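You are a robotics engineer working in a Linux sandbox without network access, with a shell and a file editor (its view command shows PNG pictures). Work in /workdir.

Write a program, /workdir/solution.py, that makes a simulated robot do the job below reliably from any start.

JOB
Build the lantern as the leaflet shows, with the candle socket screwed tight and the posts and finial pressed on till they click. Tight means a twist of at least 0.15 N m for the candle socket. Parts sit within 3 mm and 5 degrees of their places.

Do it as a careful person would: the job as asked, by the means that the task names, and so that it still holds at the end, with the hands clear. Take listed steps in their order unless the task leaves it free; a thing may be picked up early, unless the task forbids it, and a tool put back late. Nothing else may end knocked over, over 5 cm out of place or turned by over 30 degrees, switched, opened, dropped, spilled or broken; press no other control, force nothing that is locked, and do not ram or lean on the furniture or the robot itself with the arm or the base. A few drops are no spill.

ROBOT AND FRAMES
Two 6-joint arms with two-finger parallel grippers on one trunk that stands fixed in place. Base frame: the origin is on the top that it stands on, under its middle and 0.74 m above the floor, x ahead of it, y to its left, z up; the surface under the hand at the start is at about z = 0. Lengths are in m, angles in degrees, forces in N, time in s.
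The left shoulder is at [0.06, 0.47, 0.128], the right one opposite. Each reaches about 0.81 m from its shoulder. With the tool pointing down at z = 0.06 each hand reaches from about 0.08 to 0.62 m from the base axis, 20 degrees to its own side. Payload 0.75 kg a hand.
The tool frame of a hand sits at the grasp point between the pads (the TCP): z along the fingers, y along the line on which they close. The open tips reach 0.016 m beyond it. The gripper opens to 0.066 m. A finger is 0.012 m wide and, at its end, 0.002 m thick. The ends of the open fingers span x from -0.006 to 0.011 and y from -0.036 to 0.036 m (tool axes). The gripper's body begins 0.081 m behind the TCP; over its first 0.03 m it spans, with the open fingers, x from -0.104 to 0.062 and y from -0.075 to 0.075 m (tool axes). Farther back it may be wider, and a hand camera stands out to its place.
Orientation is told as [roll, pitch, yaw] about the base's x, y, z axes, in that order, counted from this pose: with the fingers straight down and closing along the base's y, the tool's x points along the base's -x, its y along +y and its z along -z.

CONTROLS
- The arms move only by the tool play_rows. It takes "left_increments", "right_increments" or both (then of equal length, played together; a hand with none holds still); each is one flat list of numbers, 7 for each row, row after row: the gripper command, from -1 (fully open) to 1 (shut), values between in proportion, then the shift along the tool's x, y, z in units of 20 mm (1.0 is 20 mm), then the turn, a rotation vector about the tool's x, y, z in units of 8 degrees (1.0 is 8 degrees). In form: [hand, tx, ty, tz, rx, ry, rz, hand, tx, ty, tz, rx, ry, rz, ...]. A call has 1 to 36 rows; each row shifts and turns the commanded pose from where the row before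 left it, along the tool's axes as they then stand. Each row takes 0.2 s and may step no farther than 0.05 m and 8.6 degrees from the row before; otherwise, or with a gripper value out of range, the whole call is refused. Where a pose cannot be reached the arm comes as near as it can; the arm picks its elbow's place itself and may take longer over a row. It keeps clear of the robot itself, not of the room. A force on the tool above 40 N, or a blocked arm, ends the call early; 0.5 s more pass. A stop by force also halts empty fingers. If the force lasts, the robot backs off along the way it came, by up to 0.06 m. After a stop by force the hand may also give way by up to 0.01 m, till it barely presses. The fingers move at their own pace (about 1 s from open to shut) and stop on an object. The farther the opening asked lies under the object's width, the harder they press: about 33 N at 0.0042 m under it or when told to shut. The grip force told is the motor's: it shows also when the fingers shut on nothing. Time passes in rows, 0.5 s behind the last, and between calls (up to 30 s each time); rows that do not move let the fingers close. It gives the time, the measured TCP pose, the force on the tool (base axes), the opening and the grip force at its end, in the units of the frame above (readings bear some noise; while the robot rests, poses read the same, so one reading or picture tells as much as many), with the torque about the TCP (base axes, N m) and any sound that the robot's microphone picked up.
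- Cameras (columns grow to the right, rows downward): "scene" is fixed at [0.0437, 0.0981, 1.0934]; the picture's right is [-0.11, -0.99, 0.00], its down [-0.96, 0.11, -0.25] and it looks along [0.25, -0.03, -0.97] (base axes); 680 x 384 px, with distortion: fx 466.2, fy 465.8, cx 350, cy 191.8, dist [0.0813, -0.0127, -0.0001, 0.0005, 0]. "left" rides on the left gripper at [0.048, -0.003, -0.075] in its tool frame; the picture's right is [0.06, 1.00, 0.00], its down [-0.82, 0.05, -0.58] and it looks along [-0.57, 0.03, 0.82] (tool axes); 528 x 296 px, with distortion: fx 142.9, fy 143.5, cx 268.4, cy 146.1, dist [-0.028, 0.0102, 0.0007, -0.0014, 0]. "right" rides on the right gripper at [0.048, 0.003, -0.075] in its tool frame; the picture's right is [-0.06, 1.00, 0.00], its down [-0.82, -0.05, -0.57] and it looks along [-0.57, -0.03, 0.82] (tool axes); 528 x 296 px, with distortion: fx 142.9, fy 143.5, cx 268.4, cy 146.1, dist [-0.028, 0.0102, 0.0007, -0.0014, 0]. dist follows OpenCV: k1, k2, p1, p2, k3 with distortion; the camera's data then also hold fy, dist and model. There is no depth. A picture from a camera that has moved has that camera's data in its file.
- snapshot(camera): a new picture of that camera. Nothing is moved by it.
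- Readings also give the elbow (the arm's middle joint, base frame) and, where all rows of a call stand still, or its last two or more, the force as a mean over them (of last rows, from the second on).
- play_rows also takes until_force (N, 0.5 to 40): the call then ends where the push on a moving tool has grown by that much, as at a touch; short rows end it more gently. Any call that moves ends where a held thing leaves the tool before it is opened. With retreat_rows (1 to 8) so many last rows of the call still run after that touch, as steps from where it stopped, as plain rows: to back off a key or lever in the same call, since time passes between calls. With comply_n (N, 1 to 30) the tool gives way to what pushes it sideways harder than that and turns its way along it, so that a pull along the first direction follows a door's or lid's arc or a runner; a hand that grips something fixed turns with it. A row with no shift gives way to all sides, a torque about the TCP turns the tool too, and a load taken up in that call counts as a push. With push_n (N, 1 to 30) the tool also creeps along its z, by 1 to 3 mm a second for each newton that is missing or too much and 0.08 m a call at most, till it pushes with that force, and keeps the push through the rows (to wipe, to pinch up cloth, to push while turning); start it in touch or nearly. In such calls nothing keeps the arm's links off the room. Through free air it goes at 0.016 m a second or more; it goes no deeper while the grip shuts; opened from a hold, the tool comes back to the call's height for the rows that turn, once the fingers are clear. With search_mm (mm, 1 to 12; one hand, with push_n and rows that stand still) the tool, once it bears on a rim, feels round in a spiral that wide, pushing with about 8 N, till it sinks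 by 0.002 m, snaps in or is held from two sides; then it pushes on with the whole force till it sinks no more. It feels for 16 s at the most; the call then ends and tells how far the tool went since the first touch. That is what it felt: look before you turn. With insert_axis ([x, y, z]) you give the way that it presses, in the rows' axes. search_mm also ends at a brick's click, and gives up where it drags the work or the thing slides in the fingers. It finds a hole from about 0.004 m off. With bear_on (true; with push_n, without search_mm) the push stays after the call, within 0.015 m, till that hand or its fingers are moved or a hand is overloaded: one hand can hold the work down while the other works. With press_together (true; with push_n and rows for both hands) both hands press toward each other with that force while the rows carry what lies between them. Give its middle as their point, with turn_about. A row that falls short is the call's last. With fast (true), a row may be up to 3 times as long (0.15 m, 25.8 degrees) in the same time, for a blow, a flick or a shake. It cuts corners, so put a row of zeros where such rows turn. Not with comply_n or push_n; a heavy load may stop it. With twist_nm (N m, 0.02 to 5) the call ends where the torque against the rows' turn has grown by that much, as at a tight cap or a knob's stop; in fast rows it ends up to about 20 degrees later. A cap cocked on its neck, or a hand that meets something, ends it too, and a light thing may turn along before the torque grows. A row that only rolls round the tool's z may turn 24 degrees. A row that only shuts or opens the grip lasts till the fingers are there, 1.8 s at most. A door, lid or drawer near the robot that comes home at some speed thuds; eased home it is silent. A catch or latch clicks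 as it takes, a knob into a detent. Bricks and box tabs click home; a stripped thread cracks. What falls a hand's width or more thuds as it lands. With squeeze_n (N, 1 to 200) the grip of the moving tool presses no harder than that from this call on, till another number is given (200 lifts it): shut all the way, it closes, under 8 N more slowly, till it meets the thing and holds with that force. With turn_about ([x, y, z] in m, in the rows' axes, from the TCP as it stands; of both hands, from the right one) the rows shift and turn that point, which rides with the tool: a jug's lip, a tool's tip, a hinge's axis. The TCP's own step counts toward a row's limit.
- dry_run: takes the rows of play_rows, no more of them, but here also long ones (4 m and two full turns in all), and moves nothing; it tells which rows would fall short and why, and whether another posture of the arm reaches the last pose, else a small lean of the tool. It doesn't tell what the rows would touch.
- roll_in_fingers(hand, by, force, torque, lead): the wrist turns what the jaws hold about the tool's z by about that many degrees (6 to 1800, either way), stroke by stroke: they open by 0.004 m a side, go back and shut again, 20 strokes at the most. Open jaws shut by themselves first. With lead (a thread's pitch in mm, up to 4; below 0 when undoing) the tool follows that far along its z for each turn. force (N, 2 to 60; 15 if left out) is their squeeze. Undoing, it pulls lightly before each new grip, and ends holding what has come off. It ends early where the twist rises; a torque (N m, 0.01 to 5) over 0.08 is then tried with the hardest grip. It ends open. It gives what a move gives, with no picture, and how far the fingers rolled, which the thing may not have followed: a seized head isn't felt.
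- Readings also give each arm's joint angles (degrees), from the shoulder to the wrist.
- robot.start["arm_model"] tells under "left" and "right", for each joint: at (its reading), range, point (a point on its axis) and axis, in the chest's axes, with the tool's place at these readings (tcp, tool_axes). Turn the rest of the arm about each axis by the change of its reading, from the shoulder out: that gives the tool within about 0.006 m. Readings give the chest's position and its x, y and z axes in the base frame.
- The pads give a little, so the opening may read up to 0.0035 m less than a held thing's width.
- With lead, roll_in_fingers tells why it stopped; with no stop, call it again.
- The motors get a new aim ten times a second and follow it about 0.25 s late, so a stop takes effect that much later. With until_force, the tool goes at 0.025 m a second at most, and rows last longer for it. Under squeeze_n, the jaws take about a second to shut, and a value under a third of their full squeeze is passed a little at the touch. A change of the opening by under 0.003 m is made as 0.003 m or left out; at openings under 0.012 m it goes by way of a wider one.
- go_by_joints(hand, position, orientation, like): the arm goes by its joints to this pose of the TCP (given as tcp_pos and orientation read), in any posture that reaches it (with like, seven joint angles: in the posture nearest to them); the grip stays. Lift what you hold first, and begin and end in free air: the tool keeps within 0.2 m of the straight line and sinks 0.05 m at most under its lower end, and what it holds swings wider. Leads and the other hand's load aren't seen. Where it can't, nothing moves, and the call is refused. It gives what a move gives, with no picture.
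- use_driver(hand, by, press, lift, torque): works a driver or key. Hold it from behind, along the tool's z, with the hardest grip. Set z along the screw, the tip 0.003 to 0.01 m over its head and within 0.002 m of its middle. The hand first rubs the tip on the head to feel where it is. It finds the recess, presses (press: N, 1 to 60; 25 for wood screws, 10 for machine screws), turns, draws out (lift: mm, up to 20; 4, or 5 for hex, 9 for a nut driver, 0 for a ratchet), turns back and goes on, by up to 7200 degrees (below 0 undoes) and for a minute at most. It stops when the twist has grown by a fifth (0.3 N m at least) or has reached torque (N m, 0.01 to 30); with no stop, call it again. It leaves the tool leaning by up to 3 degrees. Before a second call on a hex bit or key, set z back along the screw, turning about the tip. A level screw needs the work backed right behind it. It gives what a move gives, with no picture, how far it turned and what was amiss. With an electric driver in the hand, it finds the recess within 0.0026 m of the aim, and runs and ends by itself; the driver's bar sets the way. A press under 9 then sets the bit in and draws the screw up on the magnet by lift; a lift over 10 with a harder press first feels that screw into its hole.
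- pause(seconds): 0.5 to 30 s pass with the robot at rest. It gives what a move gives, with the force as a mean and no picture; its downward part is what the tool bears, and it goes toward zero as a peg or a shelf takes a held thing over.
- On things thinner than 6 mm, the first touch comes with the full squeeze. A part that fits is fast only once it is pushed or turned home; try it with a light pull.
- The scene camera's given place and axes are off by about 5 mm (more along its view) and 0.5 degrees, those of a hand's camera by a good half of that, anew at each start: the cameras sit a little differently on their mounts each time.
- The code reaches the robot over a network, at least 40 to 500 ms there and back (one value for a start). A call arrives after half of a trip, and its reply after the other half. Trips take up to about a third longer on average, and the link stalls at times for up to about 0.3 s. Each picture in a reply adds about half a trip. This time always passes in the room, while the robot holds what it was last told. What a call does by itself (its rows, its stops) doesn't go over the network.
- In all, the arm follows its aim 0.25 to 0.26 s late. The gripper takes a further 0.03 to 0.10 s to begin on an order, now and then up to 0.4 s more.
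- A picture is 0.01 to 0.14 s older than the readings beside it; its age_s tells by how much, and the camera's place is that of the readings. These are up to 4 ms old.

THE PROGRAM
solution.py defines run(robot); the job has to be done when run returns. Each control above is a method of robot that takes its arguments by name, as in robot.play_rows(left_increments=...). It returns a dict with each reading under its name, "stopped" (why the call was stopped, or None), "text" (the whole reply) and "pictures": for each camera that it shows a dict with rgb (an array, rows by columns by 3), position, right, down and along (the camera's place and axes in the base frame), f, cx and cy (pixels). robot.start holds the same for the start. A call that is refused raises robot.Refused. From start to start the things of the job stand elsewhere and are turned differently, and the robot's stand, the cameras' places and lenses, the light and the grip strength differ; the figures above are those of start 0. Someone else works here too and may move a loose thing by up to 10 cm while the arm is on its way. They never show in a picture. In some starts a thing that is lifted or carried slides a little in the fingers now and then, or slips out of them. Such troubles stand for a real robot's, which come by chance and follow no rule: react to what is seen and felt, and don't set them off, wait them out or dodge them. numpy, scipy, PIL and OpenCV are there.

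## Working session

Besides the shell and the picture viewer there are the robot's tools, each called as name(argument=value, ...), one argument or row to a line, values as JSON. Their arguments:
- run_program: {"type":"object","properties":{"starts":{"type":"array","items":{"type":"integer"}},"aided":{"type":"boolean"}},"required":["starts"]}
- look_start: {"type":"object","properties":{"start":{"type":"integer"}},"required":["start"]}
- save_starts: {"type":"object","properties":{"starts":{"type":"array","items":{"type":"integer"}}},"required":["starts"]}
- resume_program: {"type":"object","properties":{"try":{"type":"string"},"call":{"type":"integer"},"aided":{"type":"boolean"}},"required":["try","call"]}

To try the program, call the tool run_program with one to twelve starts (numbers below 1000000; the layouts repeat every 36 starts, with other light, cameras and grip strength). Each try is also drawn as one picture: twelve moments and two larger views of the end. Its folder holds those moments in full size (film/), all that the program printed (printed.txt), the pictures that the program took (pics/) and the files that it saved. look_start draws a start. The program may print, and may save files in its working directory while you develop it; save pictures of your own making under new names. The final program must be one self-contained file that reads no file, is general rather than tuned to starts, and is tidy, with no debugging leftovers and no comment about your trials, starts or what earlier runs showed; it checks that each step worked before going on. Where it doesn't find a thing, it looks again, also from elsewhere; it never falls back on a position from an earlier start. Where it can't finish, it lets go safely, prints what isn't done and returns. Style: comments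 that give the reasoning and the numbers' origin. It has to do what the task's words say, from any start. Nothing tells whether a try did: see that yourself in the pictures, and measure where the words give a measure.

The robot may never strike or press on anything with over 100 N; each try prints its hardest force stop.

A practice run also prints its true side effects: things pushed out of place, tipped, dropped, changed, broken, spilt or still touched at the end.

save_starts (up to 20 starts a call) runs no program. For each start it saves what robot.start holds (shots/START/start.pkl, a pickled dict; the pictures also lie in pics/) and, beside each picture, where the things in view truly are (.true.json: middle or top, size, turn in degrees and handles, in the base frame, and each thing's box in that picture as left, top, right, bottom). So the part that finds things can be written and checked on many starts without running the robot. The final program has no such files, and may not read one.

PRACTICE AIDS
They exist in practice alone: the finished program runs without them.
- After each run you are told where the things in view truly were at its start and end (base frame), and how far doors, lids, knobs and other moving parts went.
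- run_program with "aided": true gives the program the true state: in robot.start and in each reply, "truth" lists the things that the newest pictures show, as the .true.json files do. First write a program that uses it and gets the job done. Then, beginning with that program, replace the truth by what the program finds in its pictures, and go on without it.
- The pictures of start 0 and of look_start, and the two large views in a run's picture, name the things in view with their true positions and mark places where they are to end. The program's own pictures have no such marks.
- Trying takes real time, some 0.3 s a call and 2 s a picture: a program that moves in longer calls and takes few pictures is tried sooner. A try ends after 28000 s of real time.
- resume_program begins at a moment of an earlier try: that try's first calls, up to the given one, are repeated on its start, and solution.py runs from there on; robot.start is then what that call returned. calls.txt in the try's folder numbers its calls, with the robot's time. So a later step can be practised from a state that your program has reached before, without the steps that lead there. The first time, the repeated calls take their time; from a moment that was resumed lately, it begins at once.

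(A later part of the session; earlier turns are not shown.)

```bash
cd /workdir; cat src/30_vision.py
```

```text
# ---------------------------------------------------------------------------------- pictures

class Picture:
    def __init__(self, camera, data):
        self.camera = camera
        left, _, right = np.linalg.svd(np.array([data["right"], data["down"], data["along"]]).T)
        self.given = pose(data["position"], left @ right)
        self.focal = np.array([data["f"], data.get("fy", data["f"])])
        self.centre = np.array([data["cx"], data["cy"]])
        self.dist = np.array(data.get("dist", [0] * 5), float)
        self.rgb = np.asarray(data["rgb"], np.float32)
        self.light = (self.rgb / 255) ** 2.2    # a blurred edge is symmetric in light, not in levels
        self.size = np.array(self.rgb.shape[1::-1])
        self.tint = self.tints(0.6)

    def tints(self, blur):
        """The three colour measures of the palette. Their steps across an edge do not depend on the
        light's strength or cast; the 12 keeps the grain of dark pixels from counting as colour."""
        r, g, b = np.moveaxis(np.log(cv2.GaussianBlur(self.rgb, (0, 0), blur) + 12), 2, 0)
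        return np.dstack([g, r - g, g - b])

    def pixels(self, points):
        """Where points given in the camera's frame show."""
        x, y = np.moveaxis(points[..., :2] / np.maximum(points[..., 2:], 1e-3), -1, 0)
        r2 = np.minimum(x * x + y * y, 6)
        k1, k2, p1, p2, k3 = self.dist
        gain = 1 + r2 * (k1 + r2 * (k2 + r2 * k3))
        return np.stack([x * gain + 2 * p1 * x * y + p2 * (r2 + 2 * x * x),
                         y * gain + p1 * (r2 + 2 * y * y) + 2 * p2 * x * y], -1) * self.focal + self.centre

    def rays(self, pixels):
        """Unit directions of pixels, in the camera's frame."""
        matrix = np.array([[self.focal[0], 0, self.centre[0]], [0, self.focal[1], self.centre[1]], [0, 0, 1]])
        flat = cv2.undistortPointsIter(np.asarray(pixels, float).reshape(-1, 1, 2), matrix, self.dist,
                                       None, None, (cv2.TERM_CRITERIA_COUNT, 12, 0)).reshape(-1, 2)
        return unit(np.c_[flat, np.ones(len(flat))])

    def inside(self, pixels, margin=4):
        return ((pixels > margin) & (pixels < self.size - 1 - margin)).all(axis=-1)


def sample(image, pixels, mode=cv2.INTER_LINEAR):
    """Values of an image at a two-dimensional array of pixels."""
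    return cv2.remap(image, pixels.astype(np.float32), None, mode, borderMode=cv2.BORDER_REPLICATE)


def step_tests():
    """For each pair of materials, the weights that turn the colour step between them into 1 and no
    step into 0 (Fisher's discriminant), and whether the two differ enough to tell its sign."""
    step = MEANS[:, None] - MEANS[None]
    covariance = np.eye(3) * (SPREADS[:, None] ** 2 + SPREADS[None] ** 2)[..., None]
    covariance[0] += np.outer(SHADE, SHADE)
    covariance[1:, 0] += np.outer(SHADE, SHADE)
    weights = np.linalg.solve(covariance, step[..., None])[..., 0]
    distinct = (weights * step).sum(axis=2)
    signed = distinct > 1.6**2
    # Shade only darkens, so the candle's top is the brighter even against things of nearly its colour.
    top, alike = MATERIALS.index("lit wax"), [MATERIALS.index("table"), MATERIALS.index("wax")]
    signed[top, alike] = signed[alike, top] = True
    return weights / np.maximum(distinct, 1e-6)[..., None], signed


STEP_WEIGHTS, STEP_SIGNED = step_tests()


def first_hits(scene, eye, rays, shrink=0.0):
    """Distance to and material of what each ray meets first among (shape, pose) pairs."""
    depth, material = np.full(len(rays), np.inf), np.zeros(len(rays), int)
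    for shape, frame in scene:
        offset = frame[:3, 3] - eye
        near = np.flatnonzero(np.linalg.norm(np.cross(rays, offset), axis=1) < shape.radius)
        if len(near):
            d, m = shape.cast(-offset @ frame[:3, :3], rays[near] @ frame[:3, :3], shrink)
            closer = d < depth[near]
            depth[near[closer]], material[near[closer]] = d[closer], m[closer]
    return depth, material


def hidden(scene, eye, points, margin=0.01):
    """The share of some points that lie more than a margin behind something."""
    depth = first_hits(scene, eye, unit(points - eye))[0]
    return np.sum(depth < np.linalg.norm(points - eye, axis=1) - margin) / max(len(points), 1)


class Edges:
    """The edges that a picture should show of some shapes that move as one, with the colour step
    expected at each. The parts are (shape, pose on the frame) pairs; they may hide each other."""
    SIDE = 1.25     # px to either side of an edge at which its colours are read: just past the blur

    def __init__(self, picture, camera, parts, frame, scene, margin=4):
        self.picture = picture
        eye, outlines = camera[:3, 3], []
        scene = scene + [(shape, frame @ local) for shape, local in parts]
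        for index, (shape, local) in enumerate(parts):
            seen_from = carry(inverse(frame @ local), eye)
            step = 2.5 * max(np.linalg.norm(seen_from) - shape.radius / 2, 0.07) / picture.focal[0]
            points, along, lines = shape.outline(seen_from, step)
            outlines.append((carry(local, points), along @ local[:3, :3].T, lines * len(parts) + index))
        self.local, self.along, self.line = map(np.concatenate, zip(*outlines))
        self.project(camera, frame)
        self.keep(picture.inside(self.pixel, margin) & (self.seen[:, 2] > 0.015) & (self.stretch > 0.25))
        if len(self):
            rays = carry(frame, self.local) - eye
            self.keep(first_hits(scene, eye, unit(rays), 0.3 * MM)[0] > np.linalg.norm(rays, axis=1))
        self.signed, self.weights = np.zeros(len(self), bool), np.zeros((len(self), 3))
        self.crease, self.between = self.signed, np.zeros((len(self), 2), int)
        if len(self):
            sides = np.vstack([self.pixel + self.SIDE * self.normal, self.pixel - self.SIDE * self.normal])
            a, b = first_hits(scene, eye, picture.rays(sides) @ camera[:3, :3].T)[1].reshape(2, -1)
            self.signed, self.weights, self.crease = STEP_SIGNED[a, b], STEP_WEIGHTS[a, b], a == b
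            self.between = np.c_[a, b]
            usable = np.zeros(len(self), bool)
            for index, (shape, _) in enumerate(parts):
                vague = [MATERIALS.index("robot")] + [kind for kind in shape.materials if MATERIALS[kind] in MOTLEY]
                usable |= ((self.line % len(parts) == index) & np.isin(self.between, shape.materials).any(axis=1)
                           & ~np.isin(self.between, vague).any(axis=1) & (shape.creases | ~self.crease))
            self.keep(usable)

    def __len__(self):
        return len(self.local)

    def keep(self, which):
        for name, value in list(vars(self).items()):
            if isinstance(value, np.ndarray):
                setattr(self, name, value[which])

    def worth(self):
        """What each point counts. Those on one line err alike, so a line counts as six at most."""
        return np.minimum(6 / np.bincount(self.line)[self.line], 1)

    def project(self, camera, frame):
        """Pixels and normals of the edges, and how the pixels move with a twist of the shape."""
        relative = inverse(camera) @ frame
        self.seen = carry(relative, self.local)
        self.pixel = self.picture.pixels(self.seen)
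        slope = np.stack([self.picture.pixels(self.seen + 1e-5 * axis) - self.pixel
                          for axis in camera[:3, :3]], axis=2) / 1e-5
        arm = self.local @ frame[:3, :3].T
        self.motion = np.concatenate([slope, np.cross(arm[:, None], slope)], axis=2)
        tangent = np.einsum("nij,nj->ni", slope, self.along @ frame[:3, :3].T)
        self.stretch = np.linalg.norm(tangent, axis=1) * self.seen[:, 2] / self.picture.focal[0]
        self.normal = unit(tangent)[:, ::-1] * (-1, 1)

    def response(self, tint, pixels, side):
        """How much of the expected step shows (1 is all) for rows of guessed pixels, one per edge."""
        step = sample(tint, pixels + side * self.normal) - sample(tint, pixels - side * self.normal)
        # Where the sign is unknown, a step of a fifth in brightness or a tenth in hue counts in full.
        plain = np.linalg.norm(step * (5, 10, 8), axis=2)
        return np.where(self.signed, (step * self.weights).sum(axis=2), plain)

    def score(self, tint, pixels, side):
        full = np.where(self.signed, 1.0, np.where(self.crease, 0.3, 0.7)) * self.worth()
        return np.clip(self.response(tint, pixels, side), -0.3, 1) @ full / full.sum()

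    def likeness(self, tint, covered, pixels, side):
        """A score for a search far and wide, for which both sides of an edge must also have their
        materials' colours. The tint is taken against the table's; covered pixels count as a miss."""
        merit = np.clip(self.response(tint, pixels, side), 0, 1)
        for sign, material in zip((1, -1), self.between.T):
            # The blur mixes about a quarter of the other side in.
            spread = np.hypot(SPREADS[material], 0.25 * (MEANS[self.between[:, 0]] - MEANS[self.between[:, 1]]))
            off = (sample(tint, pixels + sign * side * self.normal) - MEANS[material]) / spread
            shade = SHADE / spread * (material == 0)[:, None]
            explained = np.maximum((off * shade).sum(axis=2), 0) ** 2 / (1 + np.square(shade).sum(axis=1))
            merit *= np.clip(1.5 - (np.square(off).sum(axis=2) - explained) / 10, 0, 1)
        counts = np.where(self.crease, 0.3, 1)
        return (merit * (sample(covered, pixels, cv2.INTER_NEAREST) == 0)) @ counts / counts.sum()

    def measure(self, reach):
        """Offset in px of each edge along its normal, to a fraction of a pixel, and the trust in it."""
        offsets = np.arange(-reach - 0.75, reach + 0.76, 0.25)
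        line = self.pixel + offsets[:, None, None] * self.normal
        across = 0.7 * self.normal[:, ::-1] * (1, -1)
        light = sum(sample(self.picture.light, line + k * across, cv2.INTER_CUBIC) for k in (-1, 0, 1)) / 3
        slope = np.linalg.norm(light[4:] - light[:-4], axis=2)
        levels = 255 * np.maximum(light, 0) ** (1 / 2.2)
        contrast = np.linalg.norm(levels[5:-1] - levels[1:-5], axis=2)
        peak = (slope[1:-1] >= slope[:-2]) & (slope[1:-1] > slope[2:])
        offsets = offsets[3:-3]
        trust = np.clip(self.response(self.picture.tint, line[3:-3], self.SIDE) / 0.6, 0, 1) * peak
        trust *= np.clip(contrast / 8, 0, 1)        # the grain alone makes slopes of 2 to 4 levels
        best = (trust * np.sqrt(contrast) * np.exp(-(offsets[:, None] / reach) ** 2)).argmax(axis=0)
        each = np.arange(len(self))
        before, top, after = (slope[best + k, each] for k in range(3))
        fine = 0.125 * (before - after) / np.minimum(before - 2 * top + after, -1e-9)
        return offsets[best] + np.clip(fine, -0.2, 0.2), trust[best, each]


# ---------------------------------------------------------------------------------- what is where

# Between flat pads a part can slide along them and swivel, but hardly anything else.
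SLIDING = np.array([1 * MM, 0.1 * MM, 1 * MM, 0.1 * DEG, 1.0 * DEG, 0.1 * DEG])
MATCH = 0.55        # the share of its edges that must match for a thing to count as seen


def seen(share):
    return share is not None and share >= MATCH


class Body:
    """A thing with a pose relative to its parent: the table (None), a hand, or another body."""

    def __init__(self, name, shape, block, rests, falls=(), turned=False, slender=False, wobble=0.15, rough=0):
        self.name, self.shape, self.block = name, shape, block
        self.rests = rests      # the poses in which it can lie, each with the turn after which it repeats
        self.falls = falls      # more of them, in which only a fall leaves it
        self.turned = turned    # whether it is round where it is gripped
        self.slender = slender  # whether the hand that holds it sees it end-on
        self.wobble = wobble    # how far, in degrees, it can rock between the pads
        self.rough = rough      # how far, in mm, it may differ from its shape with all that is on it
        self.parent, self.local = None, None        # no pose until it is found
        self.haze = Shape()     # the room to keep out of until then
        self.fast = False       # whether it has become one with its parent

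    @property
    def known(self):
        return self.local is not None and (not isinstance(self.parent, Body) or self.parent.known)

    @property
    def large(self):
        return self.shape.radius > 0.07 and not self.slender

    @property
    def flat(self):
        return self.slender and np.ptp(self.shape.corners, axis=0).min() < 5 * MM

    @property
    def root(self):
        return self.parent.root if isinstance(self.parent, Body) else self

    @property
    def give(self):
        """The ways in which it can move unseen, each by about a millimetre."""
        if self.parent in HANDS:
            return SLIDING + self.wobble * DEG * np.array([0, 0, 0, 1, 0, 1])
        if self.slender and self.parent and not self.parent.rough:
            return doubt(0.3, 0.1, 0.2, 1)      # in the lantern's grooves
        return doubt(1, 1, 1) if self.parent else doubt(1, 0, 0.1 / self.shape.radius, 0)


class World:
    """A Kalman filter over the poses of the things and the errors of arms and cameras."""
    # Joint offsets that turn the hand by the told 2 to 6 degrees; the wrist's are the largest.
    OFFSET = np.array([1.0, 0.8, 0.8, 2.2, 1.5, 2.2]) * DEG
    # Each arm as a whole also stands a few millimetres off its told place.
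    FOOT = np.array([4 * MM, 3 * MM, 2 * MM, 0.25 * DEG, 0.25 * DEG, 0.05 * DEG])
    # What fixed offsets do not explain (sag and play); it is forgotten as the arm moves on.
    PLAY = np.array([0.7 * MM] * 3 + [0.2 * DEG] * 3)
    MOUNT = np.array([3 * MM] * 3 + [0.3 * DEG] * 3)
    SCENE = np.array([5 * MM, 5 * MM, 10 * MM] + [0.5 * DEG] * 3)

    def __init__(self, start):
        self.state, self.spread = np.zeros(0), np.zeros((0, 0))
        self.bodies = {}
        self.random = np.random.default_rng(0)
        self.offset, self.foot, self.play, self.mount, self.seat, self.joints, self.width = ({} for _ in range(7))
        for hand in HANDS:
            self.offset[hand], self.foot[hand] = self.grow(self.OFFSET), self.grow(self.FOOT)
            self.play[hand], self.mount[hand] = self.grow(self.PLAY), self.grow(self.MOUNT)
            self.seat[hand] = inverse(read_pose(start, hand)) @ Picture(hand, start["pictures"][hand]).given
            self.joints[hand] = solve(hand, read_pose(start, hand))
            self.width[hand] = start[hand + "_width"]
        self.mount["scene"], self.slack = self.grow(self.SCENE), self.grow(np.zeros(6))
        self.seat["scene"] = Picture("scene", start["pictures"]["scene"]).given
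        self.stand, self.limbs = stand_shape(), limb_shapes()
        self.barred = {hand: [] for hand in HANDS}      # joints to which an arm would not go

    def grow(self, sigma):
        count = len(self.state)
        self.state, self.spread = np.pad(self.state, (0, 6)), np.pad(self.spread, (0, 6))
        self.spread[count:, count:] = np.diag(np.square(sigma))
        return slice(count, count + 6)

    def add(self, name, shape, *rests, **traits):
        self.bodies[name] = Body(name, shape, self.grow(np.zeros(6)), rests, **traits)
        return self.bodies[name]

    def save(self):
        return self.state.copy(), self.spread.copy(), [(body, body.parent, body.local) for body in self.bodies.values()]

    def restore(self, saved):
        self.state, self.spread = saved[0].copy(), saved[1].copy()
        for body, parent, local in saved[2]:
            body.parent, body.local = parent, local

    def put(self, body, local, sigma, parent=None):
        """Starts a body's pose afresh."""
        body.local, body.parent = local, parent
        self.spread[body.block], self.spread[:, body.block] = 0, 0
        self.loosen(body, sigma)

    def spot(self, body, frame, sigma, camera):
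        """Starts a body's pose afresh, on the table where a camera shows it. If that camera is off,
        the body is off with it."""
        self.put(body, frame, sigma)
        camera = self.camera(camera)
        slopes, ray = self.relative((frame, 0), camera)[:3], frame[:3, 3] - camera[0][:3, 3]
        change = np.eye(len(self.state))
        change[body.block][:3] -= slopes - np.outer(ray / ray[2], slopes[2])
        self.spread = change @ self.spread @ change.T

    def loosen(self, body, sigma):
        """Allows for a shift and a turn, in the parent's axes; what a hand holds turns about the grip."""
        root = (lever(body.local[:3, 3]) if body.parent in HANDS else np.eye(6)) * sigma
        self.spread[body.block, body.block] += root @ root.T

    def read_joints(self, hand, joints):
        kept = np.exp(-np.abs(joints - self.joints[hand]).sum() / (40 * DEG))
        self.joints[hand], block = joints, self.play[hand]
        self.state[block] *= kept
        self.spread[block] *= kept
        self.spread[:, block] *= kept
        self.spread[block, block] += np.diag(self.PLAY**2) * (1 - kept**2)

    def footing(self, hand):
        return nudged(pose(SHOULDER[hand]), self.state[self.foot[hand]]) @ pose(-SHOULDER[hand])

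    def locate(self, thing):
        """True pose of a body, a hand's tool or the table, and how it twists with the state."""
        slopes = np.zeros((6, len(self.state)))
        if thing is None:
            return np.eye(4), slopes
        if thing in HANDS:
            joints = self.joints[thing] + self.state[self.offset[thing]]
            tool = self.footing(thing) @ forward(thing, joints)
            slopes[:, self.offset[thing]], slopes[:, self.play[thing]] = jacobian(thing, joints), np.eye(6)
            slopes[:, self.foot[thing]] = lever(tool[:3, 3] - SHOULDER[thing])
            return nudged(tool, self.state[self.play[thing]]), slopes
        return self.riding(thing.parent, thing.local, thing.block)

    def riding(self, parent, local, block):
        carrier, slopes = self.locate(parent)
        frame = carrier @ local
        slopes = lever(frame[:3, 3] - carrier[:3, 3]) @ slopes
        slopes[:, block] += both(carrier[:3, :3])
        return frame, slopes

    def camera(self, name):
        block = self.mount[name]
        return self.riding(name if name in HANDS else None, nudged(self.seat[name], self.state[block]), block)

    def pose(self, thing):
        return self.locate(thing)[0]

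    def relative(self, thing, other):
        """Slopes of one (pose, slopes) pair's twist against another's, in the base frame's axes."""
        return thing[1] - lever(thing[0][:3, 3] - other[0][:3, 3]) @ other[1]

    def clasp(self, body, hand, grip):
        """Gives a body to the hand that has shut on it. The pads centre it and square it to
        themselves, to within its wobble; along them it stays where it was seen to be."""
        before, meant = inverse(self.pose(hand)) @ self.pose(body), inverse(grip)
        rolled = np.zeros(6)
        if body.turned:
            meant = meant @ pose(axes=turn(2, spin_of(meant[:3, :3].T @ before[:3, :3])[2]))
            rolled[3:] = meant[:3, 2] * 1.5 * DEG
        off = before @ inverse(meant)
        self.put(body, pose(off[:3, 3] * (1, 0, 1), turn(1, spin_of(off[:3, :3])[1])) @ meant, np.zeros(6), hand)
        self.loosen(body, body.give)
        rolled = lever(body.local[:3, 3]) @ rolled
        self.spread[body.block, body.block] += np.outer(rolled, rolled)

    def correct(self, change):
        self.state += change
        for body in self.bodies.values():
            if body.local is not None:
                body.local = nudged(body.local, change[body.block])

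    def joints_for(self, hand, tool):
        """The joint readings at which the tool truly has this pose."""
        play, tool = self.state[self.play[hand]], np.array(tool)
        tool[..., :3, :3] = spin(-play[3:]) @ tool[..., :3, :3]
        tool[..., :3, 3] -= play[:3]
        return solve(hand, inverse(self.footing(hand)) @ tool) - self.state[self.offset[hand]]

    def bars(self, hand, joints):
        """Which of some rows of joints lie near those to which the arm would not go."""
        apart = np.abs(joints[..., None, :] - np.reshape(self.barred[hand], (-1, 6))).max(axis=-1)
        return (apart < 12 * DEG).any(axis=-1)

    def links(self, hand, joints):
        return self.footing(hand) @ links(hand, joints + self.state[self.offset[hand]])

    def arm(self, hand, joints):
        """An arm's parts as (shape, pose) pairs."""
        return list(zip((*self.limbs, hand_shape(round(self.width[hand], 3))), self.links(hand, joints)))

    def load(self, hand):
        return next((body for body in self.bodies.values() if body.parent == hand and body.local is not None), None)

    def lost(self):
        return [body for body in self.bodies.values() if not body.known]

    def family(self, body, local=np.eye(4)):
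        """A body and all that rides on it, each with its pose on that body."""
        children = [child for child in self.bodies.values() if child.parent is body and child.local is not None]
        return [(body, local)] + [member for child in children for member in self.family(child, local @ child.local)]

    def scene(self, arms=HANDS, without=()):
        """All that can hide or hinder something, as (shape, pose) pairs."""
        things = [(body.shape, self.pose(body)) if body.known else (body.haze, np.eye(4))
                  for body in self.bodies.values() if body not in without]
        for hand in arms:
            things += self.arm(hand, self.joints[hand])
        return things + [(self.stand, np.eye(4))]

    def search(self, edges, covariance):
        """The twist within the uncertainty at which the edges match best. Wide steps on a blurred
        picture come first, then ever finer ones round the best guesses."""
        values, vectors = np.linalg.eigh(covariance)
        root = vectors * np.sqrt(np.maximum(values, 0))
        motion = edges.motion @ root
        wander = np.sqrt(np.square(motion).sum(axis=(1, 2)).mean())
        if wander < 0.7:
            return np.zeros(6)
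        best, scale = np.zeros((1, 6)), 1.3
        while True:
            count = int(np.clip(60 * wander**2, 300, 5000)) if len(best) == 1 else 500
            guesses = best[np.arange(count) % len(best)] + scale * self.random.normal(size=(count, 6))
            guesses = np.vstack([best, guesses])
            coarse = scale * wander > 3
            tint = edges.picture.tints(1.2) if coarse else edges.picture.tint
            pixels = edges.pixel + np.einsum("nij,tj->tni", motion, guesses)
            merit = edges.score(tint, pixels, 2.0 if coarse else edges.SIDE) - 0.008 * np.square(guesses).sum(axis=1)
            best = guesses[np.argsort(-merit)[:10]]
            scale *= 0.5
            if scale * wander < 0.3:
                return root @ best[0]

    def slacken(self, body, camera, rough):
        """Allows for what one view gets wrong. A camera that sees its own hand's load end-on errs by
        most of a millimetre on how that has slid, and by half a degree on how it has swivelled."""
        root = np.diag(rough * doubt(1, 0.3, 0.5))
        if body.parent == camera and body.slender:
            root = both(self.pose(camera)[:3, :3]) @ lever(body.local[:3, 3]) * SLIDING * np.repeat((0.8, 0.4), 3)
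        self.state[self.slack], self.spread[self.slack], self.spread[:, self.slack] = 0, 0, 0
        self.spread[self.slack, self.slack] = root @ root.T

    def observe(self, picture, body, whole=False, least=MATCH, arms=HANDS):
        """Fits a body's edges to a picture and, if they match, lets the filter learn from it. What
        is fast on it counts too, and with whole also what stands loose on it. Returns the share of
        edges that matched, or None if too little of the body is in view."""
        def view():
            camera, own = self.camera(picture.camera), self.locate(body)
            slopes = self.relative(own, camera)
            slopes[:, self.slack] = np.eye(6)
            return camera[0], nudged(own[0], self.state[self.slack]), slopes

        def visible(camera, frame):
            return Edges(picture, camera, [(member.shape, local) for member, local in parts], frame,
                         self.scene(arms, [member for member, _ in parts]))

        rough = max(body.rough, whole)
        parts = [(member, local) for member, local in self.family(body) if member is body or member.fast or rough]
        self.slacken(body, picture.camera, rough)
        camera, frame, slopes = view()
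        edges = visible(camera, frame)
        if np.sum(~edges.crease) < 10:
            return None
        saved = self.save()
        covariance = slopes @ self.spread @ slopes.T + 1e-13 * np.eye(6)
        edges.keep(self.random.permutation(len(edges))[:150])
        total = self.spread @ slopes.T @ np.linalg.solve(covariance, self.search(edges, covariance))
        self.correct(total)
        camera, frame, slopes = view()
        edges = visible(camera, frame)
        share = 0.0
        for reach in (2.5, 2.0, 1.5, 1.5) if np.sum(~edges.crease) >= 10 else ():
            offset, trust = edges.measure(reach)
            rows = np.einsum("ni,nij->nj", edges.normal, edges.motion)
            covariance = slopes @ self.spread @ slopes.T + 1e-13 * np.eye(6)
            # An edge point is good to 0.3 px and the shapes to 0.15 mm; 40 points count at most.
            trust = trust * np.where(edges.crease, 0.4, 1)
            worth = trust * edges.worth()
            variance = 0.3**2 + (0.15 * MM * picture.focal[0] / edges.seen[:, 2]) ** 2
            weight = worth / variance / max(1, worth.sum() / 40)
            twist = np.zeros(6)
            for _ in range(4):
                robust = weight / (1 + ((offset - rows @ twist) / (0.25 * reach)) ** 2)
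                information = rows.T @ (robust[:, None] * rows)
                pull = np.linalg.solve(np.eye(6) + information @ covariance,
                                       rows.T @ (robust * (offset + rows @ slopes @ total)))
                twist = covariance @ pull - slopes @ total
            change = self.spread @ slopes.T @ pull - total
            total = total + change
            self.correct(change)
            matched = (np.abs(offset - rows @ twist) < 0.8) & (trust > 0.35)
            share = np.average(matched, weights=edges.worth() * ~edges.crease)
            camera, frame, slopes = view()
            edges.project(camera, frame)
        # A fit over 6 sigma from what was known is taken for a false match.
        if share < least or pull @ covariance @ pull > 36:
            self.restore(saved)
            return min(share, 0.99 * least)
        gain = self.spread @ slopes.T
        self.spread = self.spread - gain @ np.linalg.solve(np.eye(6) + information @ covariance, information) @ gain.T
        self.spread = (self.spread + self.spread.T) / 2
        return share

    def track(self, pictures, body, whole=False):
        """Observes a body that may have jumped; what is held may also have slid or swivelled a long way.
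        A wider search finds false matches more easily, so it only counts where it is clearly the
        better in all the pictures together. Returns the best share among them."""
        before = self.save()
        views = [(picture, self.observe(picture, body, whole)) for picture in pictures]
        pictures, shares = ([view[k] for view in views if view[1] is not None] for k in (0, 1))
        best, bar, leaps = self.save(), sum(shares) + 0.17, [(4, 0, 0.8)]
        if body.parent in HANDS:
            leaps += [(9, 0, 0.8)] + [(4, side * angle, 0.6) for angle in (10, 19, 28, 37) for side in (1, -1)]
        for (jump, swivel, good), order in itertools.product(leaps, [pictures, pictures[::-1]][:len(pictures)]):
            if min(shares) < good:
                self.restore(before)
                body.local = pose(axes=turn(1, swivel * DEG)) @ body.local
                self.loosen(body, jump * body.give)
                wider = [self.observe(picture, body, whole) or 0 for picture in order]
                if sum(wider) > bar and max(wider) > 0.65:
                    best, bar, shares = self.save(), sum(wider), wider
        self.restore(best)
        return max(shares, default=None)


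def read_pose(reply, hand):
    axes = Rotation.from_euler("xyz", reply[hand + "_orientation"], degrees=True).as_matrix()
    return pose(reply[hand + "_tcp_pos"], axes @ FINGERS_DOWN)
```

View /workdir/v/a.png

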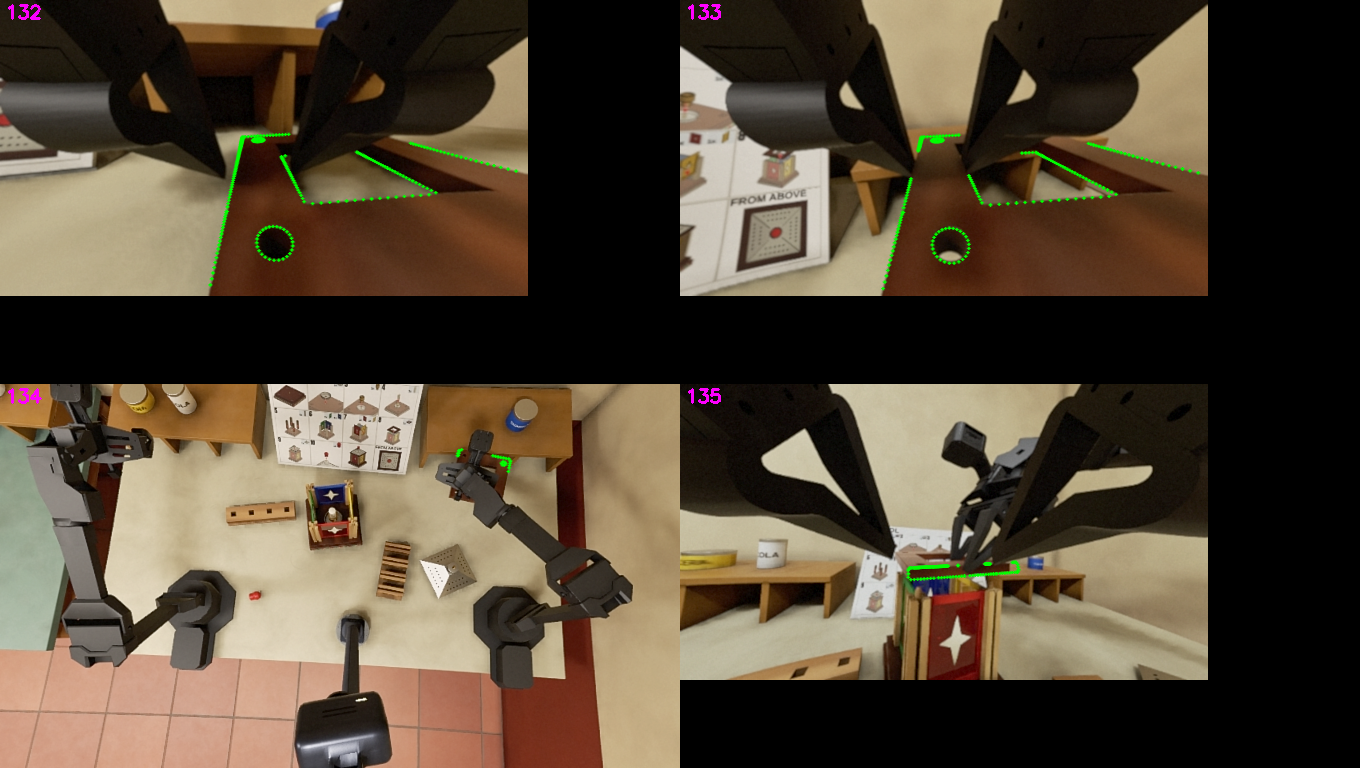

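```bash
cd /workdir; cat src/60_find.py
```

```text
# ---------------------------------------------------------------------------------- finding things

TABLE = np.array([(-0.06, -0.58), (0.60, 0.72)])    # corners of the top, as far as the arms work on it
BACK = np.array([(0.38, -0.12), (0.60, 0.28)])      # the part of it, along the wall, where the leaflet can stand
FURNITURE = 4       # mm by which the shapes of the leaflet and the shelves may be wrong
ASKEW = doubt(6, 4, 6, 1.5)     # a slender thing that has fallen may lean on others
MOVED = 0.12        # how far from its place a thing is looked for first: it may be moved by 10 cm


def area_round(point, reach):
    return np.clip(point[:2] + reach * np.array([[-1], [1]]), *TABLE)


class Search:
    """Looks for a body, with all that rides on it, in one picture: on the table, or if the base is
    given, on that."""

    def __init__(self, world, picture, body, base=None):
        self.world, self.picture, self.body, self.base = world, picture, body, base
        self.family = world.family(body)
        self.level = BASE_TOP if base else 0
        self.ground = [(Shape().box("mahogany", 900, -1, 0), pose(BASE_TOP * UP))] if base else []
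        # Pixels that show other known things, or lie on the picture's border, are covered.
        camera = world.camera(picture.camera)[0]
        columns, rows = np.meshgrid(*(np.arange(1, size, 3) for size in picture.size))
        rays = picture.rays(np.c_[columns.ravel(), rows.ravel()]) @ camera[:3, :3].T
        self.others = world.scene(without=[base] + [member for member, _ in self.family] + world.lost())
        mask = np.isfinite(first_hits(self.others, camera[:3, 3], rays)[0]).reshape(rows.shape)
        mask[[0, -1]], mask[:, [0, -1]] = True, True
        mask = cv2.resize(mask.astype(np.uint8), tuple(picture.size), interpolation=cv2.INTER_NEAREST)
        self.covered = cv2.dilate(mask, np.ones((5, 5), np.uint8))
        # Most of the rest of the top is bare, which gives the table's colour in this light.
        tint, top = picture.tints(0.8), picture.pixels(carry(inverse(camera), grid(TABLE, 0.01)))[None]
        bare = sample(tint, top)[sample(self.covered, top, cv2.INTER_NEAREST) == 0]
        self.tint = tint - np.median(bare if len(bare) else tint.reshape(-1, 3), axis=0).astype(np.float32)

    def judge(self, frame, shifts):
        """The best few (likeness, pose) among a pose's shifts. A few edges weed out most of them."""
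        camera = self.world.camera(self.picture.camera)[0]
        parts = [(member.shape, local) for member, local in self.family]
        edges = Edges(self.picture, camera, parts, frame, self.ground, margin=-120)
        if self.base:       # the grain of its dark wood would pass for any edge of unknown sign
            edges.keep(np.any(edges.between == MATERIALS.index("mahogany"), axis=1))
            edges.signed = ~edges.crease
        if np.sum(~edges.crease) < 10:
            return []
        edges.keep(self.world.random.permutation(len(edges)))
        for count, kept in ((16, 80), (120, 3)):
            some = copy.copy(edges)
            some.keep(slice(count))
            pixels = self.picture.pixels(some.seen + (shifts @ camera[:3, :3])[:, None])
            score = some.likeness(self.tint, self.covered, pixels, 1.6)
            best = np.argsort(-score)[:kept]
            shifts, score = shifts[best], score[best]
        return [(value, pose(shift) @ frame) for value, shift in zip(score, shifts)]

    def merit(self, share):
        """How well the body matches where it is, given the share of its edges that fit; 1 is perfect.
        More of a large or long thing is hidden, and little resembles it, so its match counts double."""
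        likeness = sum(score for score, _ in self.judge(self.body.local, np.zeros((1, 3))))
        return share * likeness * (2 if self.body.large or self.body.slender else 1)

    def borne(self, frame):
        """Whether the body could stay at a pose. On the base its middle has to lie inside the edge. It
        cannot be within something else, and if it is off the table it has to touch something."""
        marks = load_balls(self.body.shape, frame)[:, :3]
        middle = carry(frame, self.body.shape.corners).mean(axis=0, keepdims=True)
        middle[0, 2] = max(middle[0, 2], 10 * MM)       # high enough to lie deep within what stands there
        if self.base and np.abs(carry(inverse(self.world.pose(self.base)), middle)[0, :2]).max() > 75 * MM:
            return False
        if self.body.slender and not self.body.flat:
            gaps, heights = gaps_to(self.others, marks, 0.02), marks[:, 2] - self.level
            if gaps[heights < heights.min() + 0.02].min() < -8 * MM or min(gaps.min(), heights.min()) > 8 * MM:
                return False
        return self.body.large or gaps_to(self.others, middle, 0.01)[0] > -5 * MM

    def scan(self, area, rest, period):
        """Slides the outline over an area of the table in all its turns; the best places come first.
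        It is drawn anew for each tile, as it changes with the angle of view."""
        eye, radius = self.world.camera(self.picture.camera)[0][:3, 3], self.body.shape.radius
        tile = min(0.22 if self.picture.camera == "scene" else 0.1, (area[1] - area[0]).max())
        found = []
        for centre in grid(area, tile):
            pixel = np.linalg.norm(centre - eye) / self.picture.focal[0]
            shifts = grid(np.array([[-1, -1], [1, 1]]) * tile / 2, max(min(1.8 * pixel, radius / 7), 1.5 * MM))
            # From one turn to the next, the rim moves by some 6 px.
            for towards in np.arange(0, period + 1e-6, np.clip(6 * pixel / radius, 7 * DEG, 30 * DEG)):
                found += self.judge(pose(centre + self.level * UP, turn(2, towards)) @ rest, shifts)
        return [frame for score, frame in sorted(found, key=lambda entry: -entry[0]) if score > 0.07]

    def candidates(self, area, rest, period, refuted):
        """The best few places that differ from each other and from refuted ones, and are not taken up."""
        def among(frame, others, distance, angle):
            return any(np.less(miss(frame, other), (distance, angle)).all() for other in others)

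        chosen = []
        for frame in self.scan(area, rest, period):
            if (len(chosen) < 8 and not among(frame, chosen, 12 * MM, 20 * DEG)
                    and not among(frame, refuted, 25 * MM, 50 * DEG) and self.borne(frame)):
                chosen.append(frame)
        return chosen

    def place(self, area, rests, merit, refuted=(), least=MATCH):
        """Fits the body at the best places in turn and leaves it at the best of them, if enough of its
        edges match there and the match has some merit. Returns that merit, or 0. The first
        way to rest is the likely one; unlike ones have more look-alikes than cases, and count half."""
        world, body = self.world, self.body
        before = best = world.save()
        sigma = ASKEW if body.slender else doubt(6, 0.05, np.clip(0.4 / body.shape.radius, 4, 15), 0.3)
        for frames in [self.candidates(area, *rest, refuted) for rest in rests]:
            for frame in frames:
                odds = 1 if body.slender or abs(frame[2, 2] - rests[0][0][2, 2]) < 0.6 else 0.5
                world.restore(before)
                world.spot(body, frame, sigma, self.picture.camera)
                share = world.observe(self.picture, body, whole=True, least=least) or 0
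                value = odds * self.merit(share)
                if share >= least and value > merit and self.borne(body.local):
                    best, merit = world.save(), value
        world.restore(best)
        return 0 if best is before else merit

    def furnish(self, turns):
        """Finds furniture, which is plain and partly out of view, by its colour: it stands where its face
        covers most pixels of that colour, and fewest lie just outside. Its edges then tell the rest."""
        world, body, (spots, on) = self.world, self.body, self.body.shape.spots
        own, table = (np.exp(-np.square((self.tint - MEANS[kind]) / SPREADS[kind]).sum(axis=2) / 6)
                      for kind in (body.shape.materials[0], 0))
        votes = ((2 * own / (own + table + 0.05) - 1) * (self.covered == 0)).astype(np.float32)
        camera, shifts, found = world.camera("scene")[0], grid(BACK, 0.008), []
        for _, frame in turned(np.eye(4), turns):
            points = carry(inverse(camera) @ frame @ body.rests[0][0], spots)
            pixels = self.picture.pixels(points + (shifts @ camera[:3, :3])[:, None])
            score = sample(votes, pixels) @ np.where(on, 1, -1)
            found.append((score.max() / on.sum(), pose(shifts[score.argmax()]) @ frame @ body.rests[0][0]))
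        score, frame = max(found, key=lambda entry: entry[0])
        if score < 0.05:
            raise Trouble(f"the {body.name} cannot be made out")
        world.spot(body, frame, doubt(5, 0.05, 2, 0.05) if len(turns) > 1 else doubt(12, 0.05, 0.1, 0.05), "scene")
        world.observe(self.picture, body, least=0.3)


class Eyes:
    """Takes the pictures, and moves idle hands to where they see what is wanted."""

    def __init__(self, world, arms, base, things):
        self.world, self.arms, self.base = world, arms, base
        self.things = things        # what stands on the table at first, large things before small
        self.confirmed = {}         # what a hand has seen from close by, with the merit of its best view
        self.upset = set()          # what may have fallen over
        self.fingers = world.add("fingers", None)
        for hand in HANDS:
            self.see_fingers(Picture(hand, arms.robot.start["pictures"][hand]))
        self.blank = world.save()

    def snapshot(self, camera):
        picture = Picture(camera, self.arms.call("snapshot", camera=camera)["pictures"][camera])
        if camera in HANDS:
            self.world.read_joints(camera, solve(camera, picture.given @ inverse(self.world.seat[camera])))
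        return picture

    def see_fingers(self, picture):
        world, hand = self.world, picture.camera
        self.fingers.shape = finger_shape(world.width[hand])
        world.put(self.fingers, np.eye(4), doubt(0.25, 0.15, 0.15), hand)
        world.observe(picture, self.fingers, arms=[OTHER[hand]])
        self.fingers.local = None

    def look(self, hands, *bodies, anew=None):
        """Takes pictures and learns from the bodies in them; tells how well each one matched. Any of
        them may have crept a little since it was last seen. A hand sees its own pane edge-on, to no use."""
        world, pictures, shares = self.world, [self.snapshot(hand) for hand in hands], {}
        for body in dict.fromkeys(bodies):
            if body is None or not body.known or body.fast:
                continue
            world.loosen(body, 0.3 * body.give)
            useful = [picture for picture in pictures if not (body.flat and body.parent == picture.camera)]
            shares[body] = world.track(useful, body)
            if miss(world.pose(body), world.camera(hands[0])[0])[0] > 0.36:
                continue
            if body.parent is None and not body.large:
                shares[body] = self.scrutinise(pictures[0], body, shares[body], body is anew)
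            elif seen(shares[body]):
                self.confirmed.setdefault(body, 0)
        return shares

    def scrutinise(self, picture, body, share, anew):
        """The few edges of a small thing may match by chance, so its colours have to agree as well. From
        afar its two ends are easily mixed up, so it may be searched for anew round its place; a new
        pose then has to beat the best view so far of the old one. Returns the share that matched."""
        def rate():
            base = self.base if self.marks(body)[:, 2].min() > BASE_TOP - 6 * MM else None
            return Search(self.world, picture, body, base).merit(share or 0)

        if body.slender and body.local[2, 2] > 0.5 and seen(share):
            if Search(self.world, picture, body).borne(body.local):
                return share        # it stands among others of its colour, so only its edges can tell
            share = 0
        merit = max(rate(), self.confirmed.get(body, 0)) if seen(share) else 0
        area = area_round(self.marks(body).mean(axis=0), 0.045)
        if anew and self.search(picture, body, area, self.rests_near(body), max(merit + 0.05, 0.2)):
            share = self.world.observe(picture, body)
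            merit = rate()
        if merit > 0.2:
            self.confirmed[body] = merit
        return share

    def search(self, picture, body, area, rests, merit, refuted=()):
        """Searches an area of the table and, for a small thing that has fallen, the top of the base too."""
        found = Search(self.world, picture, body).place(area, rests, merit, refuted)
        if body in self.upset and not body.large and self.base.known:
            top = np.clip(area_round(self.base.local[:3, 3], 0.085), *area)
            if np.ptp(top, axis=0).min() > 0.02:
                rests = [rest for rest in rests if carry(rest[0], body.shape.corners)[:, 2].min() < 5 * MM]
                on_base = Search(self.world, picture, body, self.base)
                return on_base.place(top, rests, max(found, merit, 0.2), refuted) or found
        return found

    def find_wick(self, candle):
        """The ends of a lying candle differ only by the wick, a pale speck that shows from the side:
        4 to 7 mm past that end, the middle line is brighter than the lines 3 mm to both sides of it."""
        world = self.world
        hand = self.peer(self.marks(candle), across=heading(candle.local[:3, 2]), rises=(50, 65, 80))
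        if not hand or not seen(self.look([hand], self.base, candle)[candle]):
            raise Missing(candle)
        picture, aside = self.snapshot(hand), unit(np.cross(UP, candle.local[:3, 2]))
        ends, ridges = [candle.local, candle.local @ pose(CANDLE_LENGTH * UP, turn(0, np.pi))], []
        for frame in ends:
            line = carry(frame, np.outer(CANDLE_LENGTH + np.arange(4, 8) * MM, UP))
            points = line + np.arange(-5, 6)[:, None, None] * MM * aside
            bright = sample(picture.rgb[..., 2], picture.pixels(carry(inverse(world.camera(hand)[0]), points)))
            ridges.append((bright[3:-3] - np.maximum(bright[:-6], bright[6:])).max(axis=0).mean())
        candle.local = ends[np.argmax(ridges)]
        self.confirmed[candle] = 1      # no search by edges may overrule this

    def standing(self, large=False):
        return [body for body in self.things if body.known and body.parent is None and (body.large or not large)]

    def peer(self, marks, hands=HANDS, across=None, rises=(35, 50, 65)):
        """Takes the free hand that does it best to look at some points; tells which, if either can."""
        world = self.world
        views = [(*lookout(world, hand, marks, across=across, rises=rises), hand)
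                 for hand in hands if not world.load(hand)]
        for _, tool, hand in sorted(views, key=lambda view: view[0]):
            if tool is not None:
                with contextlib.suppress(NoWay):
                    self.arms.park(OTHER[hand])
                    self.arms.opening[hand] = OPEN
                    self.arms.visit(hand, tool)
                    return hand
        return None

    def marks(self, body):
        return load_balls(body.shape, self.world.pose(body))[:, :3]

    def confirm(self, body, camera=None):
        """Has a hand check a thing's place from close by, each time across the last hand's view. One view
        leaves open how far off a fallen post or pane is, so that has to stay put in two."""
        world, twice, agreed = self.world, body.slender and body.parent is None, 0
        self.confirmed.pop(body, None)
        for view in range(4):
            across = heading(world.pose(camera)[:3, 1]) + np.pi / 2 if camera in HANDS else None
            if twice:
                sight = (0, 0) if across is None else np.abs([np.cos(across), np.sin(across)])
                world.loosen(body, ASKEW * (not agreed) + np.pad(sight, (0, 4)) * 15 * MM)
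            camera = self.peer(self.marks(body), across=across) if view < 2 or (twice and agreed) else None
            if camera:
                before = self.marks(body).mean(axis=0)
                shares = self.look([camera], *self.standing(large=True), body.root, body, *self.standing(), anew=body)
                stayed = np.linalg.norm(self.marks(body).mean(axis=0) - before) < 0.02
                agreed = (agreed * stayed + 1) * seen(shares.get(body))
            if agreed == 2 if twice else body in self.confirmed:
                return True
        return False

    def rests_near(self, body):
        """A large thing with its load looks different from each side; it is taken to have been
        turned by less than 45 degrees. A small one rests as it did, unless it may have fallen over."""
        rests = [*body.rests, *body.falls]
        if body.known and body.parent is None and body.large:
            return [(pose(axes=turn(2, -45 * DEG) @ body.local[:3, :3]), 90 * DEG)]
        if body.known:
            rests = sorted(rests, key=lambda rest: abs(rest[0][2, 2] - self.world.pose(body)[2, 2]))
        return rests if body in self.upset or body.parent else rests[:1]

    def views(self, near):
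        """Cameras with the areas to search in their pictures: from above first, then with the hands, from
        three sides round a point, and all over the table, beginning with what is near or hidden from above."""
        def remote(spot):
            cell = grid(area_round(spot, 0.1), 0.025)
            cell = cell[gaps_to(things, cell + 0.01 * UP, 0.02) > 0.015] + 0.02 * UP
            return np.linalg.norm(spot[:2] - near[:2]) - 0.015 * len(cell) * hidden(things, eye, cell)

        for area in (area_round(near, MOVED), TABLE):
            for hand in HANDS:
                self.arms.park(hand)
            yield "scene", area
        things, eye = self.world.scene(without=self.world.lost()), self.world.camera("scene")[0][:3, 3]
        spots = [(near * (1, 1, 0), across * DEG) for across in (0, 60, 120)]
        for spot, across in spots + [(spot, None) for spot in sorted(grid(TABLE, 0.19), key=remote)]:
            hand = self.peer(grid(area_round(spot, 0.06), 0.06), across=across, rises=(50, 65, 80))
            if hand:
                self.look([hand], *self.standing(large=True))
                yield hand, area_round(spot, 0.13)

    def lose(self, body, area):
        """Forgets where a thing is. Until it is found, the arms keep above all of an area."""
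        corners = np.vstack([carry(local, member.shape.corners) for member, local in self.world.family(body)])
        height = np.ptp(corners[:, 2])
        body.haze = Shape().fills((area[1] - area[0]) / 2 / MM, 0, height / MM, at=area.mean(axis=0) / MM)
        body.local = None

    def find(self, body, elsewhere=False):
        """Makes sure of a thing's place, or else searches for it until a hand confirms a new one. Nothing
        resembles a large thing, so for that a clear match is enough."""
        world, refuted, last = self.world, [body.local] * elsewhere, (body.parent, body.local)
        near, rests, area = np.append(TABLE.mean(axis=0), 0), self.rests_near(body), TABLE
        if body.known:
            world.loosen(body, 3 * body.give)
            near = world.pose(body)[:3, 3]
            area = area_round(near, MOVED + body.shape.radius)
            if not elsewhere and self.confirm(body):
                return
        self.lose(body, area)
        try:
            for camera, region in self.views(near) if rests else ():
                merit = self.search(self.snapshot(camera), body, region, rests, 0.15, refuted)
                if merit:
                    if self.confirm(body, camera) or (body.large and merit > 0.6):
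                        return
                    refuted.append(body.local)
                    self.lose(body, area)
            raise Lost(body, "is nowhere to be seen")
        except Trouble:
            body.parent, body.local = last
            self.upset.add(body)
            raise

    def doubtful(self, body):
        """Whether a small thing has matched no better than a shadow or a corner of something else can."""
        return body.parent is None and not body.large and self.confirmed.get(body, 1) < 0.45

    def find_better(self, body):
        """Searches for a doubtful thing elsewhere; if it is nowhere else, that settles the doubt."""
        try:
            self.find(body, elsewhere=True)
        except Lost:
            self.confirmed[body] = 1

    def overlook(self, leaflet, shelves):
        """Searches one picture from above for everything."""
        world, picture = self.world, self.snapshot("scene")
        Search(world, picture, leaflet).furnish(np.arange(-16, 17, 4) * DEG)
        Search(world, picture, shelves).furnish([0])
        for body in self.things:
            Search(world, picture, body).place(TABLE, body.rests[:1], 0.15)

    def survey(self, leaflet, shelves):
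        """Finds everything, and calibrates both arms on the base, whose square shows it best. A false
        match may have spoilt an earlier survey, so nothing of that is kept."""
        self.world.restore(self.blank)
        self.confirmed.clear()
        base = self.base
        for body in self.things:
            self.lose(body, TABLE)
        for hand in HANDS:
            self.arms.park(hand)
        self.overlook(leaflet, shelves)
        if not base.known:
            self.find(base)
        for hand, (across, rise) in itertools.product(HANDS, ((0, 55), (90, 40), (45, 70))):
            if self.peer(self.marks(base), [hand], across * DEG, (rise, rise + 12)):
                if not seen(self.look([hand], *self.standing(large=True))[base]):
                    self.find(base)
        # All false matches go first, as one of them may cover a thing that is still to be found.
        for body in self.things:
            if body.known and body not in self.confirmed and not self.confirm(body):
                self.lose(body, TABLE)
        for body in self.things:
            if not body.known:
                self.find(body)

    def check_table(self):
        """Looks from above whether one of the large things has been moved, as the arms might run into it."""
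        world, picture = self.world, self.snapshot("scene")
        for body in self.standing(large=True):
            share = world.track([picture], body, whole=True)
            if share is not None and share < MATCH:
                area = area_round(body.local[:3, 3], MOVED)
                Search(world, picture, body).place(area, self.rests_near(body), 0.2, least=0.65)
```

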